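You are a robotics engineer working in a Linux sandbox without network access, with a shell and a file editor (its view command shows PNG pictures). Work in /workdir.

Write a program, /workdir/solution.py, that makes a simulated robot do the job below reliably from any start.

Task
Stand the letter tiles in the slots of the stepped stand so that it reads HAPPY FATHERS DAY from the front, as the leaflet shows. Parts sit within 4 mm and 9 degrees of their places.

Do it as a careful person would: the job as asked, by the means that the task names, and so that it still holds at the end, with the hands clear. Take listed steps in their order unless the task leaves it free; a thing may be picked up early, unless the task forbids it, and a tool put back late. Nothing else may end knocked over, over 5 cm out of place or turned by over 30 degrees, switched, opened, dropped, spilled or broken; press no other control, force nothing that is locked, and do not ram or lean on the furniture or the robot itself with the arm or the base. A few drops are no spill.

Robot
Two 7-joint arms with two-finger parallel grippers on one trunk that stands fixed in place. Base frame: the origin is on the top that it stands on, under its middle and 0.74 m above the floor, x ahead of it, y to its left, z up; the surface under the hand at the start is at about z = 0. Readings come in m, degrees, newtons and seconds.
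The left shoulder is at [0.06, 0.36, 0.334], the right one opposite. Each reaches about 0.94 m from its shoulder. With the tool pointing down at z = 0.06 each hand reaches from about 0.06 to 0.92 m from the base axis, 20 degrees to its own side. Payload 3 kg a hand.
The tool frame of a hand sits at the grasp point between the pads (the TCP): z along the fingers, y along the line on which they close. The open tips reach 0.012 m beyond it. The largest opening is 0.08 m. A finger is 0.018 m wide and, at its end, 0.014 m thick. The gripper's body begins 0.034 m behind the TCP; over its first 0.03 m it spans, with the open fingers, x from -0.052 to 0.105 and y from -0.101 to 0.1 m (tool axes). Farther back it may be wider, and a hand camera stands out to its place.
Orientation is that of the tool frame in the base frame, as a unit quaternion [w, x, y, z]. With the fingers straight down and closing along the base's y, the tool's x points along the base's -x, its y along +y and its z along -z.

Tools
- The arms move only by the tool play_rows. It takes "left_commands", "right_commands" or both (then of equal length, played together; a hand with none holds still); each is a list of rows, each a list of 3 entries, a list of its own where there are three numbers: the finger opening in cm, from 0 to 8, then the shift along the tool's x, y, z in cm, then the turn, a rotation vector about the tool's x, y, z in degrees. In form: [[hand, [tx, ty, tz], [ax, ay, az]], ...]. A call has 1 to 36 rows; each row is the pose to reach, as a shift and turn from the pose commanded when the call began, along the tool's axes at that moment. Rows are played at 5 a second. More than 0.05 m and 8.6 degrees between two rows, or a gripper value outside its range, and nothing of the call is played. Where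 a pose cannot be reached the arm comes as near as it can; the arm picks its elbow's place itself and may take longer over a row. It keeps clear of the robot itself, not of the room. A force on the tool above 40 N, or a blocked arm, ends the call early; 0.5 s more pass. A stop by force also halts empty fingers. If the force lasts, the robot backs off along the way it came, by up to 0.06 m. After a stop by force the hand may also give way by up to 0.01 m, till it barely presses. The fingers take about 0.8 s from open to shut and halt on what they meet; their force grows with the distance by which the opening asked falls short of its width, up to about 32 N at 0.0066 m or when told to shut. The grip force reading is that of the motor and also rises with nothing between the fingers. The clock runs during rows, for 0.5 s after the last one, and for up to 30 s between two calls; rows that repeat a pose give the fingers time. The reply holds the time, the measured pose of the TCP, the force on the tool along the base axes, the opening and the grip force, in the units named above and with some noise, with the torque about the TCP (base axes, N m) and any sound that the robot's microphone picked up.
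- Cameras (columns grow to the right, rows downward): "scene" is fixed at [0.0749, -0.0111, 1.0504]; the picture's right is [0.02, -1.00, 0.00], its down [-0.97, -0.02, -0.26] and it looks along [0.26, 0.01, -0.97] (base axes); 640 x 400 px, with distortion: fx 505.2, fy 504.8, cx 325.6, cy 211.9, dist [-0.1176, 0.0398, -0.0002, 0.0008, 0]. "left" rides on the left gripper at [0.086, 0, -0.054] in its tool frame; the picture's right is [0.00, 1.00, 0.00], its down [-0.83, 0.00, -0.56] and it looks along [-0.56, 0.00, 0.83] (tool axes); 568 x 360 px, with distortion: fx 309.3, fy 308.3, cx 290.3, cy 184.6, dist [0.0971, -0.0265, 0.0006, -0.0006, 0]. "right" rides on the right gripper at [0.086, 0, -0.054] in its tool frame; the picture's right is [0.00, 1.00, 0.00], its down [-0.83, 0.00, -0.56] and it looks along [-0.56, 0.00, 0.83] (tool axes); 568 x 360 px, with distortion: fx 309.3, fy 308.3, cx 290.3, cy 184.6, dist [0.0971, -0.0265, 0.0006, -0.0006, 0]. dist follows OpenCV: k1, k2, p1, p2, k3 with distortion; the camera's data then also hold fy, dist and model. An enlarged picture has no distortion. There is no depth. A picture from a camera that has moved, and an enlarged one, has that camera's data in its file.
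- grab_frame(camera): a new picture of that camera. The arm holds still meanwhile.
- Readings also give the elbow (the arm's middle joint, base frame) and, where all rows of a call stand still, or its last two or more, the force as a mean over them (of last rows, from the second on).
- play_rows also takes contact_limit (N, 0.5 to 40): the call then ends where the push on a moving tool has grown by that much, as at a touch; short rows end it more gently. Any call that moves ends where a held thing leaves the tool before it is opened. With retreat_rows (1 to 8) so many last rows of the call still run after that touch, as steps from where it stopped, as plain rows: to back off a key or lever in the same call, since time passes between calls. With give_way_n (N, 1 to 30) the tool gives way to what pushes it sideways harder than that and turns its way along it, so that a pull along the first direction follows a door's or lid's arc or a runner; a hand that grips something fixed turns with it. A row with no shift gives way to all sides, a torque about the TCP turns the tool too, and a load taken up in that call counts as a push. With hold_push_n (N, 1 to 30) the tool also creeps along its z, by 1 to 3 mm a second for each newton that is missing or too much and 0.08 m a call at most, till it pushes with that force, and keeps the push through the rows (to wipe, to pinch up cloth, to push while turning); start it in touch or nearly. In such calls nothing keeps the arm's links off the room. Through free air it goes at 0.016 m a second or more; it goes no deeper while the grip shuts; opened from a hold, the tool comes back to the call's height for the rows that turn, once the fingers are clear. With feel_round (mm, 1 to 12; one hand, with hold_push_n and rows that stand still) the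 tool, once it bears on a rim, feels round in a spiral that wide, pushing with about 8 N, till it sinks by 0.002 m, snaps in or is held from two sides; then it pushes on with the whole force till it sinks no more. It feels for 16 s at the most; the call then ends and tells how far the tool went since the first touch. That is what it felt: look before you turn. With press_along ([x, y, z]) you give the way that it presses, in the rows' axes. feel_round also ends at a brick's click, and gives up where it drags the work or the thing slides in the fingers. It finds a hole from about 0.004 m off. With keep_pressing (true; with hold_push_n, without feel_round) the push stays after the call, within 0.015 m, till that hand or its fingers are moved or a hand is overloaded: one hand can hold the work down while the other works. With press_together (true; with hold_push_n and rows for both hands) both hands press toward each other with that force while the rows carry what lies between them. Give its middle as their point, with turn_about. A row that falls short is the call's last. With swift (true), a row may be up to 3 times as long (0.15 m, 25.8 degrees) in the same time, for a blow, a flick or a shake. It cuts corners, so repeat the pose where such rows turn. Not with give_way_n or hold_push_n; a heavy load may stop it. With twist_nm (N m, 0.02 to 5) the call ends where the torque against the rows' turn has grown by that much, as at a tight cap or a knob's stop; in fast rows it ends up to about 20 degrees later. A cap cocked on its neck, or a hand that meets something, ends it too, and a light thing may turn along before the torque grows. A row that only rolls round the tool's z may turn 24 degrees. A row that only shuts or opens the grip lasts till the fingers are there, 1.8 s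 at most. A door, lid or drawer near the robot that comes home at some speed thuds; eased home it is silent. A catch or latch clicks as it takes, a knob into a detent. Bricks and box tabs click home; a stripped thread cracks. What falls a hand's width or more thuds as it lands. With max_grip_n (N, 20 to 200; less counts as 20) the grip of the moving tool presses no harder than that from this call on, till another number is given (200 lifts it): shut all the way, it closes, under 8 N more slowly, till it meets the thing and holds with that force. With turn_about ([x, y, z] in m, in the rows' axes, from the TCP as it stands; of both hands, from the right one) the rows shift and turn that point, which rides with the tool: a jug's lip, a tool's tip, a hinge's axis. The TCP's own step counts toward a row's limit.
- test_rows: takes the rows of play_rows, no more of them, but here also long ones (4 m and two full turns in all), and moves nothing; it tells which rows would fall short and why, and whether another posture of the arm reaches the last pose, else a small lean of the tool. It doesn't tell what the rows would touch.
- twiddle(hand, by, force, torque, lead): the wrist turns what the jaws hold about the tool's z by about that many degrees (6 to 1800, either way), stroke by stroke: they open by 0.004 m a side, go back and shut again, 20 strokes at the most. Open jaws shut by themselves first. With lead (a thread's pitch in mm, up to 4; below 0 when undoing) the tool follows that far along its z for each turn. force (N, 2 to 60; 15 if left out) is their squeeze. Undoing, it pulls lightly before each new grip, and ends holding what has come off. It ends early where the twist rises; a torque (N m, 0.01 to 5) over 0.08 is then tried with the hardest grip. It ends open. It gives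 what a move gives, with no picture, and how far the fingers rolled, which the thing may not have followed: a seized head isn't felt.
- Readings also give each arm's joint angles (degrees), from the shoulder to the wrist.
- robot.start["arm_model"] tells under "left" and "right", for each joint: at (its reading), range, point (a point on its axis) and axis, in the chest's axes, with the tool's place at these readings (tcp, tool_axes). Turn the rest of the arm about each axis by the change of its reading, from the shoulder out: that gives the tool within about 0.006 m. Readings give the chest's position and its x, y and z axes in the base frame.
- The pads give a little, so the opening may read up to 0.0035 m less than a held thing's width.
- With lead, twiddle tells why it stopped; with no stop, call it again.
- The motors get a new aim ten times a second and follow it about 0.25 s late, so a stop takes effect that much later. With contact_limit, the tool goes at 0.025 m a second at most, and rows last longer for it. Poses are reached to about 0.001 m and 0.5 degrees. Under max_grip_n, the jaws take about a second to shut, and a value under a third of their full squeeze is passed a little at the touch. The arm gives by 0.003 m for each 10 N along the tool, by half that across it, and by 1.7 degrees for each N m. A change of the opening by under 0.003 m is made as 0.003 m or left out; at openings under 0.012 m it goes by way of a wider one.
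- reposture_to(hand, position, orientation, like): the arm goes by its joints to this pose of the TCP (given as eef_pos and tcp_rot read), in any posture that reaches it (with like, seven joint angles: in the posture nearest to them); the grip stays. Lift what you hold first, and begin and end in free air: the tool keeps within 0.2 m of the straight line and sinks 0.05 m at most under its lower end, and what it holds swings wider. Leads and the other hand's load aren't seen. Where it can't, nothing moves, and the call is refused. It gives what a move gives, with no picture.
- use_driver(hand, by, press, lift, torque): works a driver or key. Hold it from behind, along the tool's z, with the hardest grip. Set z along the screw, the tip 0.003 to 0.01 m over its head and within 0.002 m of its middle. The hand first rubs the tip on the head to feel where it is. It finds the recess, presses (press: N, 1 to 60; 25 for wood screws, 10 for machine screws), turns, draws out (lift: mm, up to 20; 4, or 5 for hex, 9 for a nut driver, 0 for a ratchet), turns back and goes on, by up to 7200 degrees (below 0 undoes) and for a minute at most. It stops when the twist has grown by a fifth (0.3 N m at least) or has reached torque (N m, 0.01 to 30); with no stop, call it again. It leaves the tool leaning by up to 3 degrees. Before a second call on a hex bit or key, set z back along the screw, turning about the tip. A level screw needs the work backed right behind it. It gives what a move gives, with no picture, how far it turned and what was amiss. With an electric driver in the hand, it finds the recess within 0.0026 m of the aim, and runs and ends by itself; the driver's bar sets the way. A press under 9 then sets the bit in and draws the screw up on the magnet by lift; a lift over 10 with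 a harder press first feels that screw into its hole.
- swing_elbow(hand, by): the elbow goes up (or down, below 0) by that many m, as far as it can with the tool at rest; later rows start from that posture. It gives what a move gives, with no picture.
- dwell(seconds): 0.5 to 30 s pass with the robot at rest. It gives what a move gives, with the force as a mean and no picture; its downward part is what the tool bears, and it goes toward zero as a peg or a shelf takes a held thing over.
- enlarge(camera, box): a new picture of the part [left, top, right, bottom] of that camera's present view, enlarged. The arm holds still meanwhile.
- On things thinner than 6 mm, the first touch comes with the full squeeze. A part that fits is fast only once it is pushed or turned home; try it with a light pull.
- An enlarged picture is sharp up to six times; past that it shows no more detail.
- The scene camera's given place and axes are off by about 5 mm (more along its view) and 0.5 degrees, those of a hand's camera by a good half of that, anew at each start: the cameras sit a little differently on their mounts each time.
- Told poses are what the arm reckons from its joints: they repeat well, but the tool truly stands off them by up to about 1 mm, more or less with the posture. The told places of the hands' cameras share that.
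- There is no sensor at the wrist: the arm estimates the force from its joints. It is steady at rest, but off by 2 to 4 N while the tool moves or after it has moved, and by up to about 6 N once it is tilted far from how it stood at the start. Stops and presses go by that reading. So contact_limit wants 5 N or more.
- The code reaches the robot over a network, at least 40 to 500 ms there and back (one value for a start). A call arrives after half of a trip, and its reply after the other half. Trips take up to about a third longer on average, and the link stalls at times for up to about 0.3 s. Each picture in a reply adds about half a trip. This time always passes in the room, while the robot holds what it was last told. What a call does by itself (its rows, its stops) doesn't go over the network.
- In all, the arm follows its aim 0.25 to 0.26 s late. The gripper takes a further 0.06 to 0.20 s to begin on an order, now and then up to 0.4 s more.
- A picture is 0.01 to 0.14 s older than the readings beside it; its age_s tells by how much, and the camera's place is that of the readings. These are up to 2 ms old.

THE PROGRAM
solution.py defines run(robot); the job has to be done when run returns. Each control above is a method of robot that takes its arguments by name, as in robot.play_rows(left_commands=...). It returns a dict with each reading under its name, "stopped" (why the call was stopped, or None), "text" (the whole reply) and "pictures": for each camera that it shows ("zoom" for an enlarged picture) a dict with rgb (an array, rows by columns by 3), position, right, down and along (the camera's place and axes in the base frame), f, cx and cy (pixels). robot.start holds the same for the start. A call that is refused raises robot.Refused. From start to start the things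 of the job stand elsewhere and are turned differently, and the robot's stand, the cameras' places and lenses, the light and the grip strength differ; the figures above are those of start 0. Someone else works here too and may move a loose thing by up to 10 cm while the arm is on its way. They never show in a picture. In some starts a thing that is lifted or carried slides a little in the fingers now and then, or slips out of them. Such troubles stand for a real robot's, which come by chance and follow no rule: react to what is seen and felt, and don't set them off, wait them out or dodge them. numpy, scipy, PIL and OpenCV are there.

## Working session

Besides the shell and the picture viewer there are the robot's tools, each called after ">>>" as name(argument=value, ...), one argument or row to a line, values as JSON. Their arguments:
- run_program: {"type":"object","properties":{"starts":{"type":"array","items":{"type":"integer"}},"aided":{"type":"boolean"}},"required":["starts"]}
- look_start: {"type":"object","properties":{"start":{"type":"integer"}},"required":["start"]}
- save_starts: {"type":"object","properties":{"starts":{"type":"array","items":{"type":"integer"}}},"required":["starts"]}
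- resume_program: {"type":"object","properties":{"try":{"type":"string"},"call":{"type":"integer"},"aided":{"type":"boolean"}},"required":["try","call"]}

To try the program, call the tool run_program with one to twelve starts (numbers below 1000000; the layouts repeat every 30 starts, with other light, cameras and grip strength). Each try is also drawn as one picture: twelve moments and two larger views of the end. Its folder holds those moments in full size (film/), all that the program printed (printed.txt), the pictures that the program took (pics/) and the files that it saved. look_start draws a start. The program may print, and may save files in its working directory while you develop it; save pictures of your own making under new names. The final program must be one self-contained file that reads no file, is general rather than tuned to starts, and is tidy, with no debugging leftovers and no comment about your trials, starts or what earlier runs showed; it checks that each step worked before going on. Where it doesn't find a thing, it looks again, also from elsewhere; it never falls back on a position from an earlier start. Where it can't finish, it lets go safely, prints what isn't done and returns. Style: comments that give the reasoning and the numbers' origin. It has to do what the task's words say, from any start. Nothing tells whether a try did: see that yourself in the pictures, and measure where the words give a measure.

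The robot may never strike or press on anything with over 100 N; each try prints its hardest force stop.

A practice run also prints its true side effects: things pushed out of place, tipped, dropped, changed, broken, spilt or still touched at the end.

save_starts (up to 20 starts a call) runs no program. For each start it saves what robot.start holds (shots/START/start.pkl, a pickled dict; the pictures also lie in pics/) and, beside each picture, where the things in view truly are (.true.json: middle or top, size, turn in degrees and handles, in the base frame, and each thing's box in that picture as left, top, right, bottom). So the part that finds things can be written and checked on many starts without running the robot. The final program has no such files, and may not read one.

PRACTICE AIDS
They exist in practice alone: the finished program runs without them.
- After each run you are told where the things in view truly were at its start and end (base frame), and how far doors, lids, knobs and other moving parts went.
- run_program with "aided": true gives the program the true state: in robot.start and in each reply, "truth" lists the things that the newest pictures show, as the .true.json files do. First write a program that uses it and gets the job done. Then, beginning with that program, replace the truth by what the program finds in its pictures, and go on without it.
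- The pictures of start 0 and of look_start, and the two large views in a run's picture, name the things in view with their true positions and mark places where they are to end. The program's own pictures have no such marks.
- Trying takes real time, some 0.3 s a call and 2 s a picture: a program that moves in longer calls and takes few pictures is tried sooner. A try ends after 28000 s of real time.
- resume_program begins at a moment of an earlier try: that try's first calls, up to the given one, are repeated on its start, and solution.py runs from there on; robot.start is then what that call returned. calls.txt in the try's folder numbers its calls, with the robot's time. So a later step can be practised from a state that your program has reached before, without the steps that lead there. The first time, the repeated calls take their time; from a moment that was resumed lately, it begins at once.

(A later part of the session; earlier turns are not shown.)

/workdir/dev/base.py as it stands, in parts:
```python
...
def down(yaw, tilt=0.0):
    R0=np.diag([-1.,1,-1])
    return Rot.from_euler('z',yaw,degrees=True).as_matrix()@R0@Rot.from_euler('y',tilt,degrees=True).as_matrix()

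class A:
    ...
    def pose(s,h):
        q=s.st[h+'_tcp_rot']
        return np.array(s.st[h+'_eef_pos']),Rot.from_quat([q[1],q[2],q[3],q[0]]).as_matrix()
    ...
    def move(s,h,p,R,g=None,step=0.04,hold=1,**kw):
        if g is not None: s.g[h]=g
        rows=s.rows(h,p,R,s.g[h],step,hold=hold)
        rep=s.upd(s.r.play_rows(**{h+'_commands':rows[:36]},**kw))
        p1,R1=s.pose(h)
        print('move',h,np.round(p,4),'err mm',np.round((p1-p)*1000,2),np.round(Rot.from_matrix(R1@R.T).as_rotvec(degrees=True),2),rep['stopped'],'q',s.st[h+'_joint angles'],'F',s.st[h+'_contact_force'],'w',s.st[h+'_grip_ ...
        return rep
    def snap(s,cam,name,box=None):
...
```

>>> run_program(
  starts=[0],
  aided=true,
)

```text
start 0: the program ran to its end; ended at 31 s after 22 calls; force stops 0; side effects: none; picture: runs/004_start0/film.png
truly, at the start (base frame, m): letter stand middle [0.363, -0.005, 0.039], turned 83.0 degrees; letter tile middle [0.25, 0.218, 0.027], turned -90.0 degrees; letter tile middle [0.335, -0.301, 0.027], turned -90.0 degrees; letter tile middle [0.42, 0.311, 0.027], turned -90.0 degrees; letter tile middle [0.25, -0.27, 0.027], turned -90.0 degrees; letter tile middle [0.25, 0.28, 0.027], turned -90.0 degrees; letter tile middle [0.25, -0.208, 0.027], turned -90.0 degrees; letter tile middle [0.335, 0.218, 0.027], turned -90.0 degrees; letter tile middle [0.335, -0.239, 0.027], turned -90.0 degrees; letter tile middle [0.335, 0.28, 0.027], turned -90.0 degrees; letter tile middle [0.42, -0.239, 0.027], turned -90.0 degrees; letter tile middle [0.335, 0.342, 0.027], turned -90.0 degrees; letter tile middle [0.25, -0.332, 0.027], turned -90.0 degrees; letter tile middle [0.42, 0.249, 0.027], turned -90.0 degrees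; letter tile middle [0.25, 0.342, 0.027], turned -90.0 degrees; letter tile middle [0.42, -0.301, 0.027], turned -90.0 degrees
truly, at the end (base frame, m): letter stand middle [0.363, -0.005, 0.039], turned 83.0 degrees; letter tile middle [0.25, 0.218, 0.027], turned -90.0 degrees; letter tile middle [0.335, -0.301, 0.027], turned -90.0 degrees; letter tile middle [0.42, 0.311, 0.027], turned -90.0 degrees; letter tile middle [0.25, -0.27, 0.027], turned -90.0 degrees; letter tile middle [0.25, 0.28, 0.027], turned -90.0 degrees; letter tile middle [0.25, -0.208, 0.027], turned -90.0 degrees; letter tile middle [0.335, 0.218, 0.027], turned -90.0 degrees; letter tile middle [0.335, -0.239, 0.027], turned -90.0 degrees; letter tile middle [0.335, 0.28, 0.027], turned -90.0 degrees; letter tile middle [0.42, -0.239, 0.027], turned -90.0 degrees; letter tile middle [0.335, 0.342, 0.027], turned -90.0 degrees; letter tile middle [0.25, -0.332, 0.027], turned -90.0 degrees; letter tile middle [0.42, 0.249, 0.027], turned -90.0 degrees; letter tile middle [0.25, 0.342, 0.027], turned -90.0 degrees; letter tile middle [0.42, -0.301, 0.027], turned -90.0 degrees
 14.4]
left_elbow: [0.0421, 0.3209, 0.6579]
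right_eef_pos: [0.4599, -0.0497, 0.3]
right_tcp_rot: [0.13, -0.002, 0.992, -0.001]
right_contact_force: [-1.3, 1.6, -2.5]
right_torque: [-0.27, -0.28, -0.01]
right_grip_width: 0.0801
right_grip_force: 0.1
right_joint angles: [16.5, -10.7, 23.0, 138.4, -8.1, 40.2, 45.0]
right_elbow: [0.066, -0.3249, 0.659]
right joints allow a turn about the tool's z of: [120.0, -260.0]
chest position: [-0.0001, 0.0, 0.334]
chest axes: [[1.0, 0.0001, 0.0], [-0.0001, 1.0, 0.0], [0.0, 0.0, 1.0]]
taken
1.52 times; it has an f, cx and cy of its own
{'position': array([ 0.3625, -0.0501,  0.3306]), 'right': array([-3.4e-03,  1.0e+00,  3.0e-04]), 'down': array([0.6547, 0.0019, 0.756 ]), 'along': array([ 0.7559,  0.0028, -0.6547]), 'f': 469.6, 'cx': 292.4, 'cy': 273.2, 'age_s': 0.13}
move right [ 0.22 -0.27  0.14] err mm [78.3 72.  51.8] [ 0.14 -1.82 -0.33] None q [-16.5, -90.9, 78.3, 173.8, 80.7, 80.6, -10.3] F [0.3, -0.5, 0.0] w 0.0801 0.1 [] t 5.4
move right [ 0.33 -0.27  0.16] err mm [-0.6  0.7 -0.4] [-0.11  0.34  0.34] None q [-41.6, -75.9, 78.9, 169.2, 76.2, 78.5, -31.0] F [-0.8, 1.5, 0.6] w 0.0801 0.1 [] t 7.0
move right [ 0.33 -0.27  0.16] err mm [-0.1 -0.5 -0.2] [0. 0. 0.] None q [-39.4, -67.2, 76.0, 169.9, 72.2, 70.0, -118.9] F [-0.1, 2.7, -1.5] w 0.0801 0.0 [] t 10.3
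move right [ 0.4  -0.27  0.16] err mm [0.3 0.  0.5] [ 0.11 -0.11 -0.11] None q [-54.1, -48.7, 79.0, 159.2, 63.6, 55.5, -209.0] F [-2.2, 0.3, -0.3] w 0.0801 0.1 [] t 13.7
move right [ 0.36 -0.05  0.2 ] err mm [-0.1  0.6 -0.5] [-0.16 -0.16  0.  ] None q [-38.0, -60.1, 82.3, 143.4, 65.4, 70.5, -89.1] F [0.9, -0.5, -0.9] w 0.0801 0.1 [] t 17.0
move right [ 0.36 -0.17  0.12] err mm [-0.3 -0.5 -0.1] [-0.02  0.1  -0.24] None q [-45.6, -52.7, 88.4, 159.8, 84.6, 60.0, -116.4] F [0.0, 2.7, -0.6] w 0.0801 0.1 [] t 18.8
move right [ 0.36 -0.05  0.2 ] err mm [0.2 0.2 0.1] [ 0.08 -0.08  0.4 ] None q [-37.8, -59.4, 82.1, 143.6, 65.2, 70.0, -89.6] F [-0.2, 0.7, -2.0] w 0.0801 0.1 [] t 20.6
move right [0.42 0.   0.2 ] err mm [-0.3 -0.6  0.2] [-0.06  0.13 -0.22] None q [-1.3, 21.4, 42.6, 116.5, 5.8, 70.5, 39.2] F [-2.0, 0.1, -0.6] w 0.0801 0.1 [] t 25.4
move right [ 0.35 -0.35  0.3 ] err mm [ 0.3  0.4 -0.9] [0.23 0.11 0.11] None q [-16.0, -49.3, 17.7, 164.2, 15.1, 64.7, -10.9] F [0.5, 1.0, -1.7] w 0.0801 0.0 [] t 28.3
move left [0.22 0.28 0.14] err mm [ 87.8 -28.2  57.9] [0.22 3.46 0.13] None q [-31.3, -98.8, 75.3, 173.7, 78.9, 94.3, -24.7] F [0.3, 1.5, -1.9] w 0.0801 0.0 [] t 31.0
```

```bash
cd /workdir; ls runs/004_start0 runs/004_start0/*/ | head -80; head -c 2500 runs/004_start0/printed.txt; cat runs/004_start0/calls.txt | cut -c1-200 | head -30
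```

```text
runs/004_start0:
calls.txt
film
film.png
leaf.pkl
leaf.png
leafz.pkl
leafz.png
pics
printed.txt
rackL.pkl
rackL.png
rackR.pkl
rackR.png
rackR2.pkl
rackR2.png
rackR3.pkl
rackR3.png
rackR4.pkl
rackR4.png
scenez.pkl
scenez.png
solution.py
stand1.pkl
stand1.png
stand2.pkl
stand2.png
stand3.pkl
stand3.png

runs/004_start0/film/:
00_0s.png
01_5s.png
02_5s.png
03_10s.png
04_10s.png
05_17s.png
06_17s.png
07_25s.png
08_25s.png
09_31s.png
10_31s.png
11_31s.png

runs/004_start0/pics/:
000_left.json
000_left.png
000_right.json
000_right.png
000_scene.json
000_scene.png
002_right.json
002_right.png
003_zoom.json
003_zoom.png
006_right.json
006_right.png
008_right.json
008_right.png
010_right.json
010_right.png
013_right.json
013_right.png
016_right.json
016_right.png
018_right.json
018_right.png
022_right.json
022_right.png
026_left.json
026_left.png
027_zoom.json
027_zoom.png
move right [ 0.46 -0.05  0.3 ] err mm [-0.1  0.3  0. ] [-0.14  0.07  0.21] None q [16.5, -10.7, 23.0, 138.4, -8.1, 40.2, 45.0] F [-1.3, 1.6, -2.5] w 0.0801 0.1 [] t 2.0
clock: 2.0
left_eef_pos: [0.4799, 0.1951, 0.3129]
left_tcp_rot: [0.0, 0.0, 1.0, 0.0]
left_contact_force: [0.0, 0.0, 0.0]
left_torque: [0.0, 0.01, 0.0]
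left_grip_width: 0.0801
left_grip_force: 0.0
left_joint angles: [-6.3, -17.1, 26.6, 138.2, 9.0, 57.4, 14.4]
left_elbow: [0.0421, 0.3209, 0.6579]
right_eef_pos: [0.4599, -0.0497, 0.3]
right_tcp_rot: [0.13, -0.002, 0.992, -0.001]
right_contact_force: [-1.3, 1.6, -2.5]
right_torque: [-0.27, -0.28, -0.01]
right_grip_width: 0.0801
right_grip_force: 0.1
right_joint angles: [16.5, -10.7, 23.0, 138.4, -8.1, 40.2, 45.0]
right_elbow: [0.066, -0.3249, 0.659]
right joints allow a turn about the tool's z of: [120.0, -260.0]
chest position: [-0.0001, 0.0, 0.334]
chest axes: [[1.0, 0.0001, 0.0], [-0.0001, 1.0, 0.0], [0.0, 0.0, 1.0]]
taken
1.52 times; it has an f, cx and cy of its own
{'position': array([ 0.3625, -0.0501,  0.3306]), 'right': array([-3.4e-03,  1.0e+00,  3.0e-04]), 'down': array([0.6547, 0.0019, 0.756 ]), 'along': array([ 0.7559,  0.0028, -0.6547]), 'f': 469.6, 'cx': 292.4, 'cy': 273.2, 'age_s': 0.13}
move right [ 0.22 -0.27  0.14] err mm [78.3 72.  51.8] [ 0.14 -1.82 -0.33] None q [-16.5, -90.9, 78.3, 173.8, 80.7, 80.6, -10.3] F [0.3, -0.5, 0.0] w 0.0801 0.1 [] t 5.4
move right [ 0.33 -0.27  0.16] err mm [-0.6  0.7 -0.4] [-0.11  0.34  0.34] None q [-41.6, -75.9, 78.9, 169.2, 76.2, 78.5, -31.0] F [-0.8, 1.5, 0.6] w 0.0801 0.1 [] t 7.0
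move right [ 0.33 -0.27  0.16] err mm [-0.1 -0.5 -0.2] [0. 0. 0.] None q [-39.4, -67.2, 76.0, 169.9, 72.2, 70.0, -118.9] F [-0.1, 2.7, -1.5] w 0.0801 0.0 [] t 10.3
move right [ 0.4  -0.27  0.16] err mm [0.3 0.  0.5] [ 0.11 -0.11 -0.11] None q [-54.1, -48.7, 79.0, 159.2, 63.6, 55.5, -209.0] F [-2.2, 0.3, -0.3] w 0.0801 0.1 [] t 13.7
move right [ 0.36 -0.05  0.2 ] err mm [-0.1  0.6 -0.5] [-0.16 -0.16  0.  ] None q [-38.0, -60.1, 82.3, 143.4, 65.4, 70.5, -89.1] F [0.9, -0.5, -0.9] w 0.0801 0.1 [] t 17.0
move right [ 0.36 -0.17  0.12] err mm [-0.3 -0.5 -0.1] [-0.02  0.1  -0.24] None q [-45.6, -52.7, 88.4, 159.8, 84.6, 60.0, -116.4] F [0.0, 2.7, -0.6] w 0.0801 0.1 [] t 18.8
move right [ 0.36 -0.05  0.2 ] err mm [0.2 0.2 0.1] [ 0.08 -0.08  0.4 ] None q [-37.8, -59.4, 82.1, 143.6, 65.2, 70.0, -89.6] F [-0.2, 0.7, -2.0] w 0.0801 0.1 [] t 20.6
move right [0.42 0.   0.2 ] err mm [-0.3 -0.6  0.2] [-0.06  0.13 -0.22] None q 1 2.0 s play_rows
2 2.1 s grab_frame
3 2.2 s enlarge
4 5.4 s play_rows
5 5.5 s grab_frame
6 7.0 s play_rows
7 7.1 s grab_frame
8 10.3 s play_rows
9 10.4 s grab_frame
10 13.7 s play_rows
11 13.8 s grab_frame
12 17.0 s play_rows
13 17.1 s grab_frame
14 18.8 s play_rows
15 18.9 s grab_frame
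16 20.6 s play_rows
17 25.4 s play_rows
18 25.4 s grab_frame
19 28.3 s play_rows
20 31.0 s play_rows
21 31.1 s grab_frame
22 31.2 s enlarge
```

View /workdir/runs/004_start0/film.png

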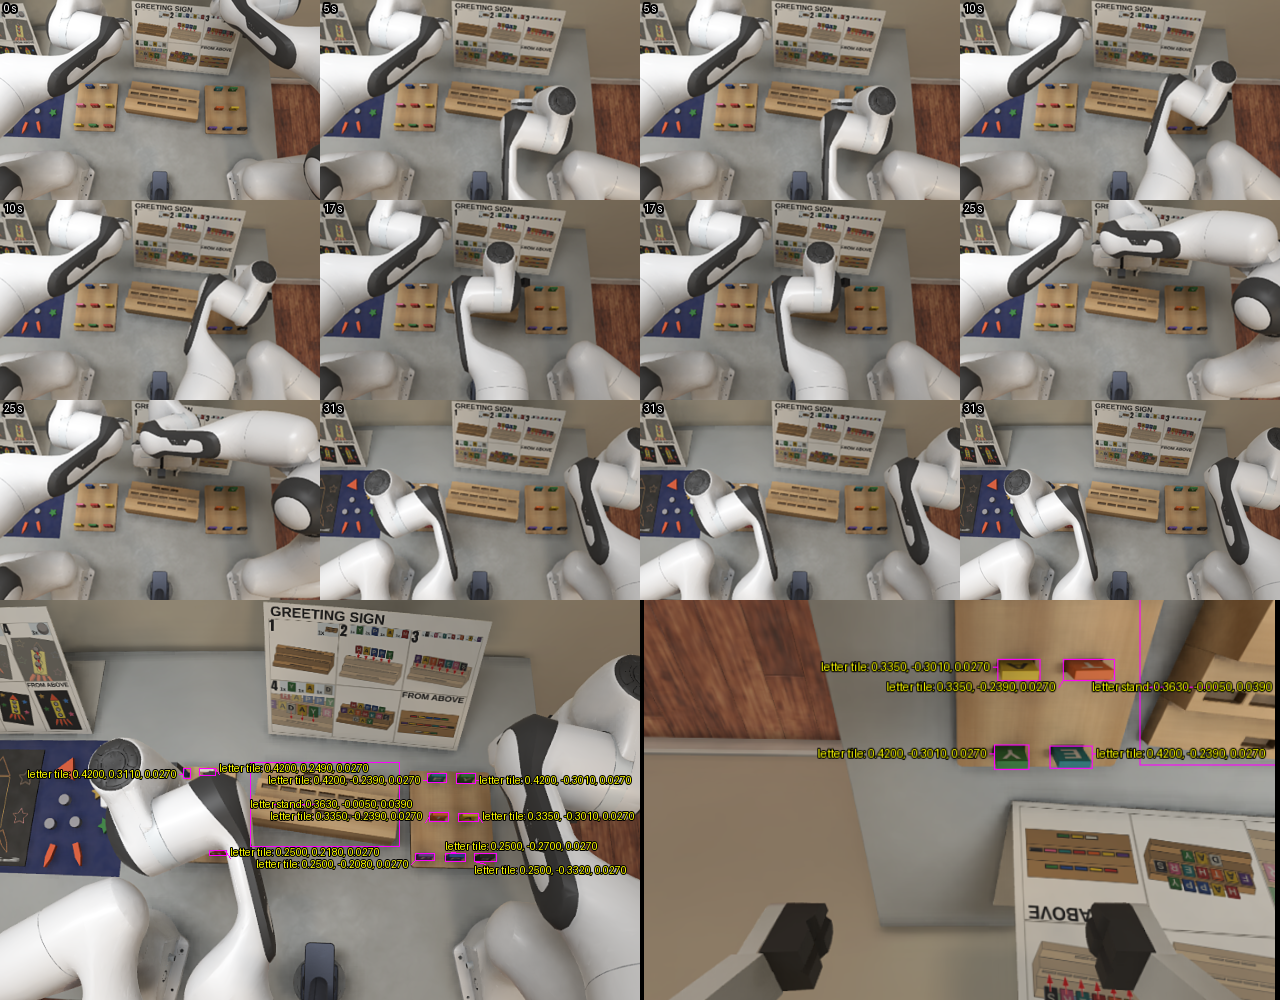

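```bash
cd /workdir/runs/004_start0; python3 -c "
import cv2,numpy as np
def L(n): return cv2.imread(n+'.png')
print(L('leafz').shape,L('scenez').shape)
a=[cv2.rotate(L(n),cv2.ROTATE_180) for n in ['leaf','rackR','rackR4','stand1','stand2','stand3','rackL','rackR3']]
cv2.imwrite('/workdir/pics/a.png',np.vstack([np.hstack(a[i:i+2]) for i in (0,2,4,6)]))
"
```

```text
(357, 568, 3) (397, 640, 3)
```

View /workdir/pics/a.png

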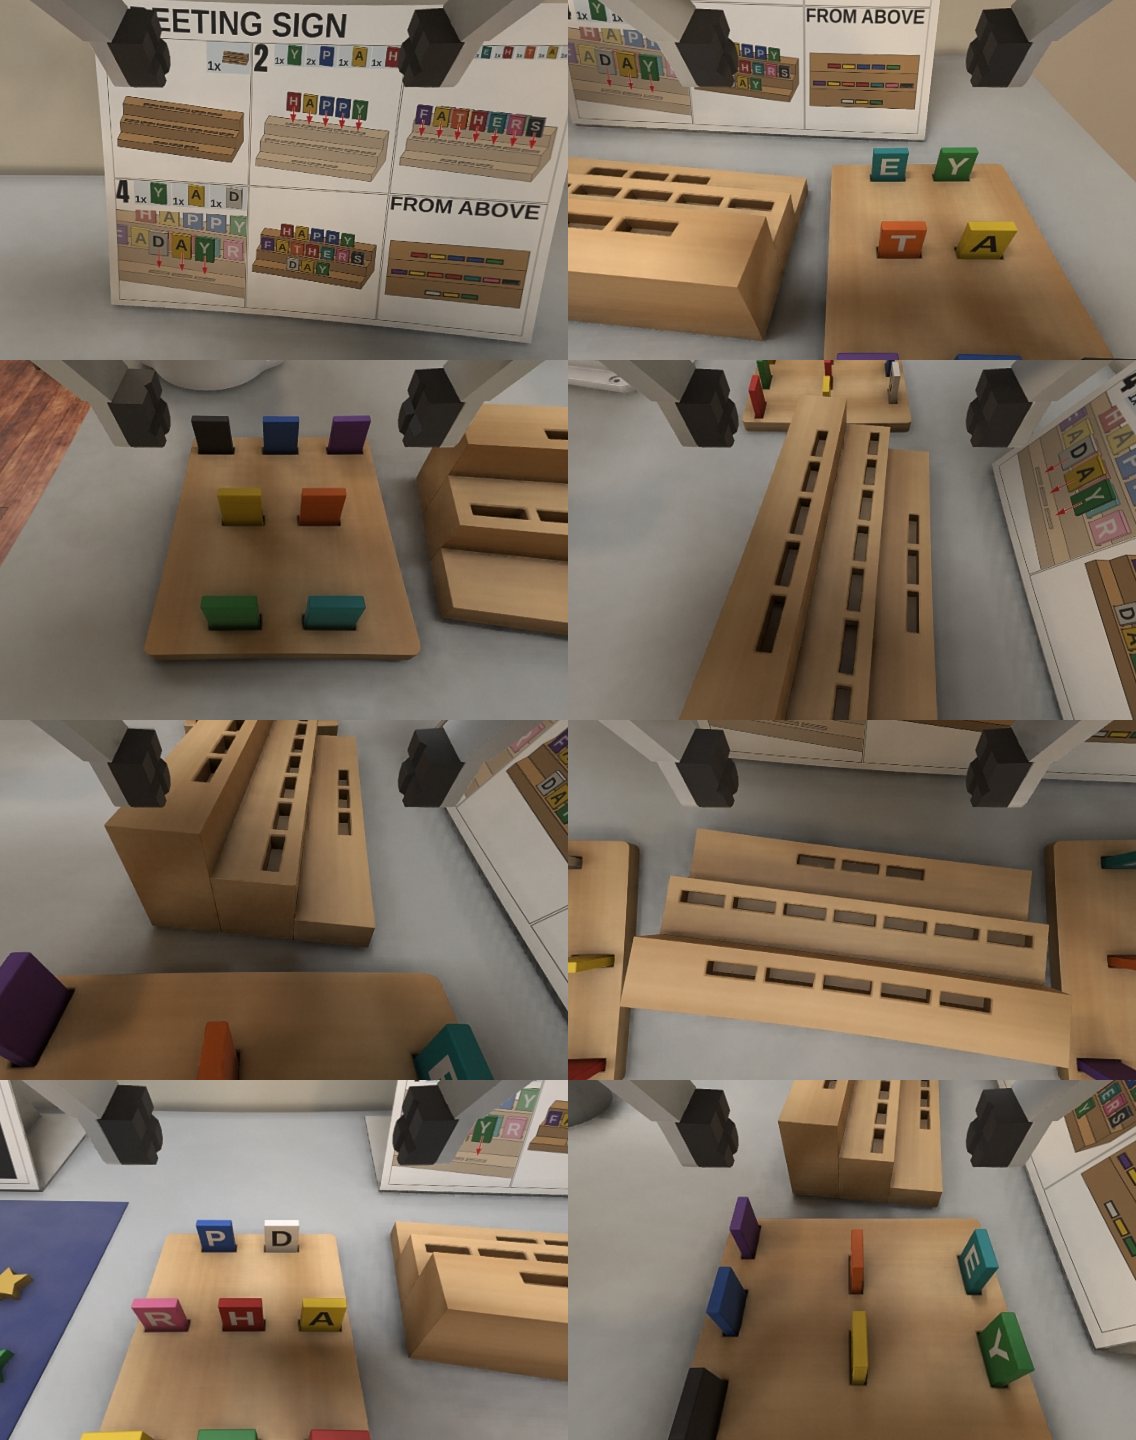

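View /workdir/runs/004_start0/scenez.png

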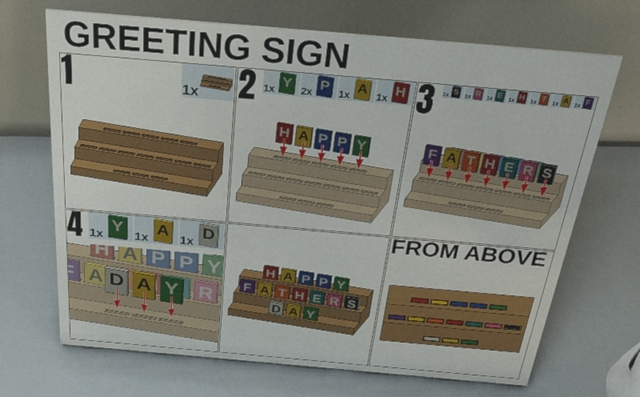

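```bash
cd /workdir; cat > dev/geo.py <<'E'
import numpy as np, cv2, pickle
from scipy.spatial.transform import Rotation as Rot
def load(p): return pickle.load(open(p,'rb'))
def proj(pic,P,corr=None):
    P=np.asarray(P,float)
    R=np.array([pic['right'],pic['down'],pic['along']])
    c=(P-pic['position'])@R.T
    if corr is not None: c=(c-corr[:3])@Rot.from_rotvec(corr[3:]).as_matrix()
    x=c[...,0]/c[...,2]; y=c[...,1]/c[...,2]
    k1,k2,p1,p2,k3=pic.get('dist',np.zeros(5))
    r2=x*x+y*y; rad=1+k1*r2+k2*r2*r2+k3*r2**3
    xd=x*rad+2*p1*x*y+p2*(r2+2*x*x); yd=y*rad+p1*(r2+2*y*y)+2*p2*x*y
    return np.stack([pic['f']*xd+pic['cx'],pic.get('fy',pic['f'])*yd+pic['cy']],-1)
def rect(pic,o,eu,ev,us,vs):
    U,V=np.meshgrid(us,vs)
    P=np.array(o)+U[...,None]*np.array(eu)+V[...,None]*np.array(ev)
    m=proj(pic,P).astype(np.float32)
    return cv2.remap(pic['rgb'],m[...,0],m[...,1],cv2.INTER_CUBIC)
E
cat > dev/m1.py <<'E'
from geo import *
th=np.radians(83); eu=np.array([np.cos(th),np.sin(th),0]); ev=np.array([-np.sin(th),np.cos(th),0])
out=[]
for n in ['stand3','stand1']:
    pic=load(f'../runs/004_start0/{n}.pkl')['pic']
    for z,v0 in [(0.078,0.046),(0.048,0),(0.018,-0.046)]:
        us=np.arange(-0.16,0.16,0.00025); vs=np.arange(v0-0.028,v0+0.028,0.00025)
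        im=rect(pic,[0.363,-0.005,z],eu,ev,us,vs)[:,:,::-1].copy()
        for u in np.arange(-0.15,0.151,0.01):
            x=int(round((u+0.16)/0.00025)); cv2.line(im,(x,0),(x,12 if round(u*100)%5 else 25),(255,0,0),1)
        for v in (-0.023,0,0.023):
            y=int(round((v+0.028)/0.00025)); cv2.line(im,(0,y),(100,y),(0,0,255),1);cv2.line(im,(1180,y),(1280,y),(0,0,255),1)
        out.append(im)
cv2.imwrite('../pics/a.png',np.vstack(out))
E
cd dev; python3 m1.py
```

```text
(no output)
```

View /workdir/pics/a.png

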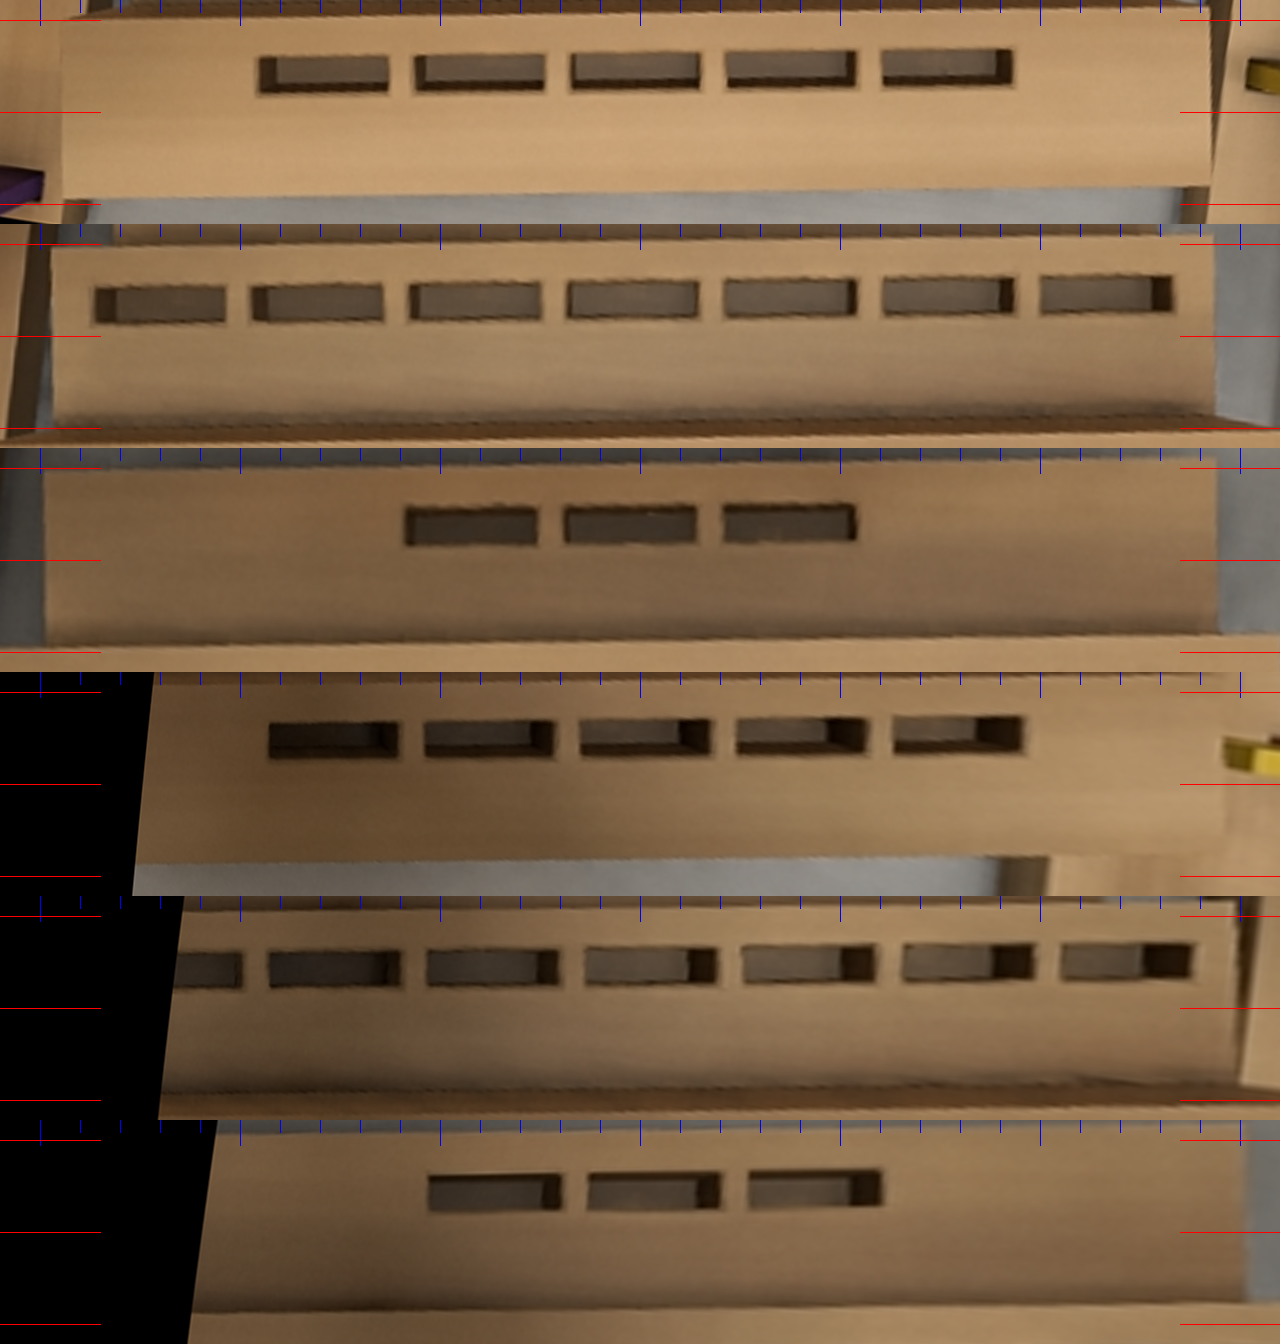

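```bash
cd /workdir/dev; cat > m2.py <<'E'
from geo import *
np.set_printoptions(precision=3,suppress=True,linewidth=200)
for i in list(range(0,30,3))+[19,20,29]:
    s=load(f'../shots/{i}/start.pkl')
    o=[]
    for h in ('left','right'):
        q=s[h+'_tcp_rot']; R=Rot.from_quat([q[1],q[2],q[3],q[0]]).as_matrix(); p=s['pictures'][h]
        o+=[R.T@(p['position']-s[h+'_eef_pos']),R.T@p['along'],p['f'],p['rgb'].shape[:2],p['dist'][0]]
    p=s['pictures']['scene']
    print(i,*o,p['f'],p['rgb'].shape[:2],s['arm_model']['left']['point'][0],s['chest position'])
E
python3 m2.py
python3 -c "
import cv2,numpy as np
a=[cv2.imread(f'../shots/{i}/pics/000_scene.png') for i in (7,11,19,23)]
cv2.imwrite('../pics/a.png',np.vstack([np.hstack(a[:2]),np.hstack(a[2:])]))"
```

```text
0 [ 0.086 -0.    -0.054] [-0.563  0.001  0.827] 309.3 (360, 568) 0.0971 [ 0.086 -0.    -0.054] [-0.562  0.001  0.827] 309.3 (360, 568) 0.0971 505.2 (400, 640) [0.06, 0.36, 0.0] [-0.0001, 0.0, 0.334]
3 [ 0.087 -0.    -0.054] [-0.562 -0.001  0.827] 309.3 (360, 568) 0.0971 [ 0.087  0.    -0.054] [-0.562 -0.     0.827] 309.3 (360, 568) 0.0971 505.2 (400, 640) [0.06, 0.36, 0.0] [0.0002, 0.0001, 0.3339]
6 [ 0.086  0.001 -0.054] [-0.563  0.002  0.827] 309.3 (360, 568) 0.0971 [ 0.087  0.    -0.054] [-0.564  0.001  0.826] 309.3 (360, 568) 0.0971 470.2 (400, 640) [0.06, 0.36, 0.0] [0.0001, -0.0001, 0.334]
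9 [ 0.086  0.001 -0.054] [-0.562 -0.002  0.827] 309.3 (360, 568) 0.0971 [ 0.086  0.001 -0.054] [-0.563 -0.003  0.827] 309.3 (360, 568) 0.0971 505.2 (400, 640) [0.06, 0.36, 0.0] [-0.0002, 0.0001, 0.3339]
12 [ 0.087 -0.    -0.054] [-0.562  0.     0.827] 309.3 (360, 568) 0.0971 [ 0.086  0.    -0.054] [-0.562  0.001  0.827] 309.3 (360, 568) 0.0971 505.2 (400, 640) [0.06, 0.36, 0.0] [-0.0, -0.0, 0.3341]
15 [ 0.087 -0.    -0.054] [-0.563 -0.     0.826] 309.3 (360, 568) 0.0971 [ 0.087  0.    -0.054] [-0.563  0.001  0.827] 309.3 (360, 568) 0.0971 505.2 (400, 640) [0.06, 0.36, 0.0] [0.0002, -0.0001, 0.3338]
18 [ 0.087  0.    -0.054] [-0.562  0.001  0.827] 309.3 (360, 568) 0.0971 [ 0.087  0.    -0.055] [-0.562  0.     0.827] 309.3 (360, 568) 0.0971 505.2 (400, 640) [0.06, 0.36, 0.0] [0.0, -0.0002, 0.3341]
21 [ 0.087 -0.    -0.054] [-0.563 -0.     0.827] 309.3 (360, 568) 0.0971 [ 0.087 -0.    -0.054] [-0.563  0.     0.826] 309.3 (360, 568) 0.0971 505.2 (400, 640) [0.06, 0.36, 0.0] [0.0001, 0.0002, 0.3341]
24 [ 0.087  0.    -0.054] [-0.562 -0.     0.827] 309.3 (360, 568) 0.0971 [ 0.087  0.    -0.055] [-0.561  0.001  0.828] 309.3 (360, 568) 0.0971 505.2 (400, 640) [0.06, 0.36, 0.0] [0.0002, -0.0001, 0.334]
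27 [ 0.087 -0.    -0.054] [-0.563  0.001  0.827] 309.3 (360, 568) 0.0971 [ 0.086 -0.001 -0.054] [-0.563  0.002  0.826] 309.3 (360, 568) 0.0971 505.2 (400, 640) [0.06, 0.36, 0.0] [-0.0, 0.0001, 0.334]
19 [ 0.087 -0.    -0.054] [-0.561  0.001  0.828] 309.3 (360, 568) 0.0971 [ 0.086 -0.    -0.054] [-0.561 -0.001  0.828] 309.3 (360, 568) 0.0971 505.2 (400, 640) [0.06, 0.36, 0.0] [-0.0, -0.0002, 0.3341]
20 [ 0.086  0.    -0.054] [-0.561  0.     0.828] 309.3 (360, 568) 0.0971 [ 0.086  0.    -0.054] [-0.562 -0.     0.827] 309.3 (360, 568) 0.0971 411.3 (400, 640) [0.06, 0.36, 0.0] [0.0, 0.0, 0.3338]
29 [ 0.086 -0.    -0.054] [-0.562  0.001  0.827] 309.3 (360, 568) 0.0971 [ 0.086 -0.    -0.054] [-0.563  0.001  0.827] 309.3 (360, 568) 0.0971 436.4 (400, 640) [0.06, 0.36, 0.0] [0.0001, 0.0, 0.3339]
```

```bash
cd /workdir; cat dev/base.py > solution.py; cat >> solution.py <<'E'

def run(robot):
    a=A(robot)
    a.move('left',[0.35,0.62,0.40],down(0,0))
    a.move('right',[0.40,0.0,0.25],down(0,0))
    import time
    def test(h,wps):
        p0,R0=a.pose(h)
        rows=[[4.2,list(map(float,R0.T@(np.array(p)-p0)*100)),list(map(float,Rot.from_matrix(R0.T@R).as_rotvec(degrees=True)))] for p,R in wps]
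        try:
            r=robot.test_rows(**{h+'_commands':rows})
            return r
        except robot.Refused as e:
            return {'text':'REFUSED '+str(e)}
    first=True
    for p in [(0.2,0.392),(0.2,0.33),(0.2,0.268),(0.25,0.342),(0.2,-0.282),(0.25,-0.332),(0.285,-0.251),(0.335,-0.301)]:
        for yaw,tilt in [(0,0),(0,30),(90,0),(179,0),(179,-20)]:
            R=down(yaw,tilt)
            r=test('right',[((0.35,p[1]*0.7,0.2),down(yaw/2,tilt/2)),((p[0]+0.03,p[1],0.12),R),((p[0],p[1],0.045),R)])
            if first: print(r); first=False
            print(p,yaw,tilt,'|',r['text'].replace('\n',' / '))
E
```

```text
(no output)
```

>>> run_program(
  starts=[11],
  aided=true,
)

```text
start 11: the program ran to its end; ended at 9 s after 42 calls; force stops 0; side effects: none; picture: runs/005_start11/film.png
truly, at the start (base frame, m): letter stand middle [0.27, 0.034, 0.039], turned 18.0 degrees; letter tile middle [0.2, 0.268, 0.027], turned -90.0 degrees; letter tile middle [0.285, -0.251, 0.027], turned -90.0 degrees; letter tile middle [0.37, 0.361, 0.027], turned -90.0 degrees; letter tile middle [0.2, -0.22, 0.027], turned -90.0 degrees; letter tile middle [0.2, 0.33, 0.027], turned -90.0 degrees; letter tile middle [0.2, -0.158, 0.027], turned -90.0 degrees; letter tile middle [0.285, 0.268, 0.027], turned -90.0 degrees; letter tile middle [0.285, -0.189, 0.027], turned -90.0 degrees; letter tile middle [0.285, 0.33, 0.027], turned -90.0 degrees; letter tile middle [0.37, -0.189, 0.027], turned -90.0 degrees; letter tile middle [0.285, 0.392, 0.027], turned -90.0 degrees; letter tile middle [0.2, -0.282, 0.027], turned -90.0 degrees; letter tile middle [0.37, 0.299, 0.027], turned -90.0 degrees; letter tile middle [0.2, 0.392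, 0.027], turned -90.0 degrees; letter tile middle [0.37, -0.251, 0.027], turned -90.0 degrees
truly, at the end (base frame, m): letter stand middle [0.27, 0.034, 0.039], turned 18.0 degrees; letter tile middle [0.2, 0.268, 0.027], turned -90.0 degrees; letter tile middle [0.285, -0.251, 0.027], turned -90.0 degrees; letter tile middle [0.37, 0.361, 0.027], turned -90.0 degrees; letter tile middle [0.2, -0.22, 0.027], turned -90.0 degrees; letter tile middle [0.2, 0.33, 0.027], turned -90.0 degrees; letter tile middle [0.2, -0.158, 0.027], turned -90.0 degrees; letter tile middle [0.285, 0.268, 0.027], turned -90.0 degrees; letter tile middle [0.285, -0.189, 0.027], turned -90.0 degrees; letter tile middle [0.285, 0.33, 0.027], turned -90.0 degrees; letter tile middle [0.37, -0.189, 0.027], turned -90.0 degrees; letter tile middle [0.285, 0.392, 0.027], turned -90.0 degrees; letter tile middle [0.37, 0.299, 0.027], turned -90.0 degrees; letter tile middle [0.2, 0.392, 0.027], turned -90.0 degrees; letter tile middle [0.37, -0.251, 0.027], turned -90.0 degrees; leaflet middle [0.576, 0.104, 0.133], turned -94.0 degrees
bout the base axes)
(0.25, 0.342) 179 0 | every row is in reach
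(0.25, 0.342) 179 -20 | every row is in reach
(0.2, -0.282) 0 0 | right hand would fall short: row 2, 3 (row 2: joint 4 at its end (1 is at the shoulder); short by 0.081 m and 0.0 degrees; no clear posture reaches the last pose from here)
(0.2, -0.282) 0 30 | every row is in reach
(0.2, -0.282) 90 0 | right hand would fall short: row 2, 3 (row 2: joint 4 at its end (1 is at the shoulder); short by 0.08 m and 22.0 degrees; no clear posture reaches the last pose from here)
(0.2, -0.282) 179 0 | right hand would fall short: row 2, 3 (row 2: joint 2, 4 at its end (1 is at the shoulder); short by 0.078 m and 41.0 degrees; another posture of the arm reaches the last pose)
(0.2, -0.282) 179 -20 | right hand would fall short: row 2, 3 (row 2: the arm would meet the robot's body; short by 0.006 m and 3.0 degrees; another posture of the arm reaches the last pose)
(0.25, -0.332) 0 0 | right hand would fall short: row 2, 3 (row 2: the arm would meet the robot's body; short by 0.064 m and 0.0 degrees; no clear posture reaches the last pose from here; it does with the tool turned by [0.0, 15.0, 0.0] degrees about the base axes)
(0.25, -0.332) 0 30 | every row is in reach
(0.25, -0.332) 90 0 | right hand would fall short: row 2, 3 (row 2: the arm would meet the robot's body; short by 0.064 m and 20.0 degrees; no clear posture reaches the last pose from here; it does with the tool turned by [-11.0, 11.0, 0.0] degrees about the base axes)
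(0.25, -0.332) 179 0 | right hand would fall short: row 2, 3 (row 2: the arm would meet the robot's body; short by 0.062 m and 38.0 degrees; another posture of the arm reaches the last pose)
(0.25, -0.332) 179 -20 | every row is in reach
(0.285, -0.251) 0 0 | every row is in reach
(0.285, -0.251) 0 30 | every row is in reach
(0.285, -0.251) 90 0 | every row is in reach
(0.285, -0.251) 179 0 | right hand would fall short: row 3 (row 3: joint 7 at its end (1 is at the shoulder); short by 0.005 m and 0.0 degrees; another posture of the arm reaches the last pose)
(0.285, -0.251) 179 -20 | every row is in reach
(0.335, -0.301) 0 0 | every row is in reach
(0.335, -0.301) 0 30 | every row is in reach
(0.335, -0.301) 90 0 | every row is in reach
(0.335, -0.301) 179 0 | right hand would fall short: row 3 (row 3: joint 4 at its end (1 is at the shoulder); short by 0.035 m and 0.0 degrees; another posture of the arm reaches the last pose)
(0.335, -0.301) 179 -20 | every row is in reach
```

View /workdir/pics/a.png

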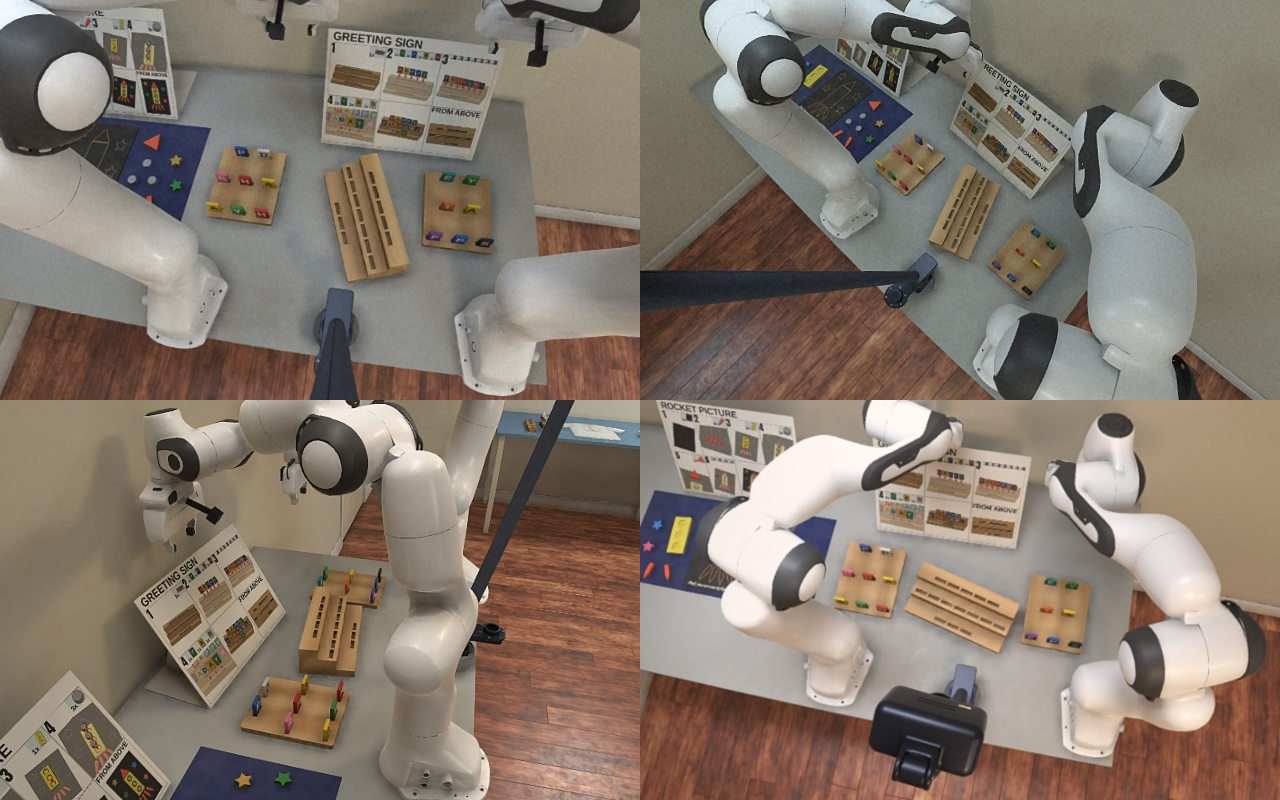

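```bash
cd /workdir; head -24 runs/005_start11/printed.txt | cut -c1-330; grep -l leaflet shots/*/pics/*.true.json | wc -l; python3 - <<'E'
import json,glob
seen={}
for f in sorted(glob.glob('/workdir/shots/*/pics/*.true.json')):
    for t in json.load(open(f))['things']:
        if 'tile' not in t['name'] and 'stand' not in t['name']: print(f[15:-10],t['name'],t['centre'],t['size'],t['yaw'],t['foot_top_z'])
E
```

```text
move left [0.35 0.62 0.4 ] err mm [-0.2  0.   0.1] [ 0.   -0.11  0.  ] None q [-14.4, -33.5, -23.0, 138.3, -12.9, 73.4, -30.1] F [1.7, -0.7, 1.9] w 0.08 0.1 [] t 2.8
move right [0.4  0.   0.25] err mm [-0.6  0.3  0. ] [0. 0. 0.] None q [18.0, -3.2, 28.6, 135.0, 2.0, 47.8, 45.2] F [0.0, -0.2, 0.6] w 0.08 0.0 [] t 5.1
{'stopped': None, 'text': 'right hand would fall short: row 2, 3 (row 2: the arm would meet the other arm; short by 0.058 m and 0.0 degrees; no clear posture reaches the last pose from here)', 'right hand would fall short': 'row 2, 3 (row 2: the arm would meet the other arm; short by 0.058 m and 0.0 degrees; no clear posture rea
(0.2, 0.392) 0 0 | right hand would fall short: row 2, 3 (row 2: the arm would meet the other arm; short by 0.058 m and 0.0 degrees; no clear posture reaches the last pose from here)
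(0.2, 0.392) 0 30 | right hand would fall short: row 3 (row 3: the arm would meet the robot's body; short by 0.019 m and 0.0 degrees; no clear posture reaches the last pose from here)
(0.2, 0.392) 90 0 | right hand would fall short: row 2, 3 (row 2: the arm would meet the other arm; short by 0.052 m and 13.0 degrees; no clear posture reaches the last pose from here)
(0.2, 0.392) 179 0 | right hand would fall short: row 2, 3 (row 2: the arm would meet the other arm; short by 0.044 m and 21.0 degrees; no clear posture reaches the last pose from here; it does with the tool turned by [22.0, 21.0, 0.0] degrees about the base axes)
(0.2, 0.392) 179 -20 | every row is in reach
(0.2, 0.33) 0 0 | right hand would fall short: row 2, 3 (row 2: the arm would meet the other arm; short by 0.033 m and 0.0 degrees; no clear posture reaches the last pose from here)
(0.2, 0.33) 0 30 | right hand would fall short: row 3 (row 3: the arm would meet the robot's body; short by 0.019 m and 0.0 degrees; no clear posture reaches the last pose from here; it does with the tool turned by [9.0, 11.0, -5.0] degrees about the base axes)
(0.2, 0.33) 90 0 | right hand would fall short: row 2, 3 (row 2: the arm would meet the other arm; short by 0.018 m and 5.0 degrees; no clear posture reaches the last pose from here)
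(0.2, 0.33) 179 0 | right hand would fall short: row 2, 3 (row 2: the arm would meet the other arm; short by 0.005 m and 3.0 degrees; no clear posture reaches the last pose from here; it does with the tool turned by [0.0, 15.0, 0.0] degrees about the base axes)
(0.2, 0.33) 179 -20 | every row is in reach
(0.2, 0.268) 0 0 | right hand would fall short: row 3 (row 3: the arm would meet the robot's body; short by 0.061 m and 0.0 degrees; no clear posture reaches the last pose from here; it does with the tool turned by [11.0, 11.0, 0.0] degrees about the base axes)
(0.2, 0.268) 0 30 | every row is in reach
(0.2, 0.268) 90 0 | right hand would fall short: row 3 (row 3: the arm would meet the robot's body; short by 0.071 m and 0.0 degrees; no clear posture reaches the last pose from here; it does with the tool turned by [0.0, 30.0, 0.0] degrees about the base axes)
(0.2, 0.268) 179 0 | every row is in reach
(0.2, 0.268) 179 -20 | every row is in reach
(0.25, 0.342) 0 0 | right hand would fall short: row 3 (row 3: the arm would meet the robot's body; short by 0.045 m and 0.0 degrees; no clear posture reaches the last pose from here; it does with the tool turned by [0.0, 15.0, 0.0] degrees about the base axes)
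(0.25, 0.342) 0 30 | every row is in reach
(0.25, 0.342) 90 0 | right hand would fall short: row 3 (row 3: the arm would meet the robot's body; short by 0.037 m and 0.0 degrees; no clear posture reaches the last pose from here; it does with the tool turned by [0.0, 15.0, 0.0] degrees about the base axes)
(0.25, 0.342) 179 0 | every row is in reach
(0.25, 0.342) 179 -20 | every row is in reach
(0.2, -0.282) 0 0 | right hand would fall short: row 2, 3 (row 2: joint 4 at its end (1 is at the shoulder); short by 0.081 m and 0.0 degrees; no clear posture reaches the last pose from here)
0
```

```bash
cd /workdir
cat dev/base.py > solution.py; cat >> solution.py <<'E'

def run(robot):
    a=A(robot)
    a.move('left',[0.35,0.62,0.40],down(0,0))
    k=0
    def view(target,yaw,tilt,dist,zoom=False):
        nonlocal k
        R=down(yaw,tilt); al=R@np.array([-0.562,0,0.827])
        cam=np.array(target)-al*dist
        a.move('right',cam-R@np.array([0.086,0,-0.054]),R,hold=2)
        a.snap('right','v%02d'%k); k+=1
        if zoom: a.snap('right','z%02d'%k,[290-57,184-36,290+57,184+36])
    c=[0.363,-0.005,0.048]
    view(c,0,30,0.45)
    view(c,0,30,0.25,True)
    view(c,0,0,0.25)
    view(c,-45,10,0.25)
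    view(c,45,10,0.25)
    view(c,90,10,0.25)
    view(c,135,10,0.25)
    view(c,173,10,0.25)
    view(c,173,0,0.18,True)
    view(c,90,20,0.3)
    c=[0.335,-0.27,0.02]
    view(c,90,20,0.28)
    view(c,0,30,0.28)
    view(c,-45,25,0.28)
    a.move('right',[0.42,-0.301,0.09],down(0,0),g=4.6)
    a.snap('right','pre')
    for i in range(4): a.move('right',[0.42,-0.301,0.07],down(0,0),hold=2)
    a.move('right',[0.42,-0.301,0.053],down(0,0),contact_limit=8)
    a.snap('right','pre2')
    a.move('right',[0.42,-0.301,0.053],down(0,0),g=0,hold=4)
    a.move('right',[0.42,-0.301,0.085],down(0,0),step=0.01)
    a.snap('right','hold'); print(a.rep.get('truth'))
    a.snap('right','holdz',[150,100,430,300])
    a.move('right',[0.42,-0.27,0.15],down(0,0))
    a.snap('right','slotz',[150,0,350,130])
    a.snap('scene','handz',[380,100,540,200])
    a.move('left',[0.42,0.1,0.2],down(-90,-20))
    a.snap('left','other')
    a.move('right',[0.42,-0.2,0.15],down(90,0))
    a.snap('left','other2')
    a.move('right',[0.42,-0.301,0.10],down(0,0))
    for i in range(3): a.move('right',[0.42,-0.301,0.07],down(0,0),hold=2)
    a.move('right',[0.42,-0.301,0.048],down(0,0),step=0.005,contact_limit=6)
    print(a.rep['text'])
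    a.move('right',a.pose('right')[0],down(0,0),g=4.6,hold=2)
    a.move('right',[0.42,-0.301,0.15],down(0,0))
E
```

```text
(no output)
```

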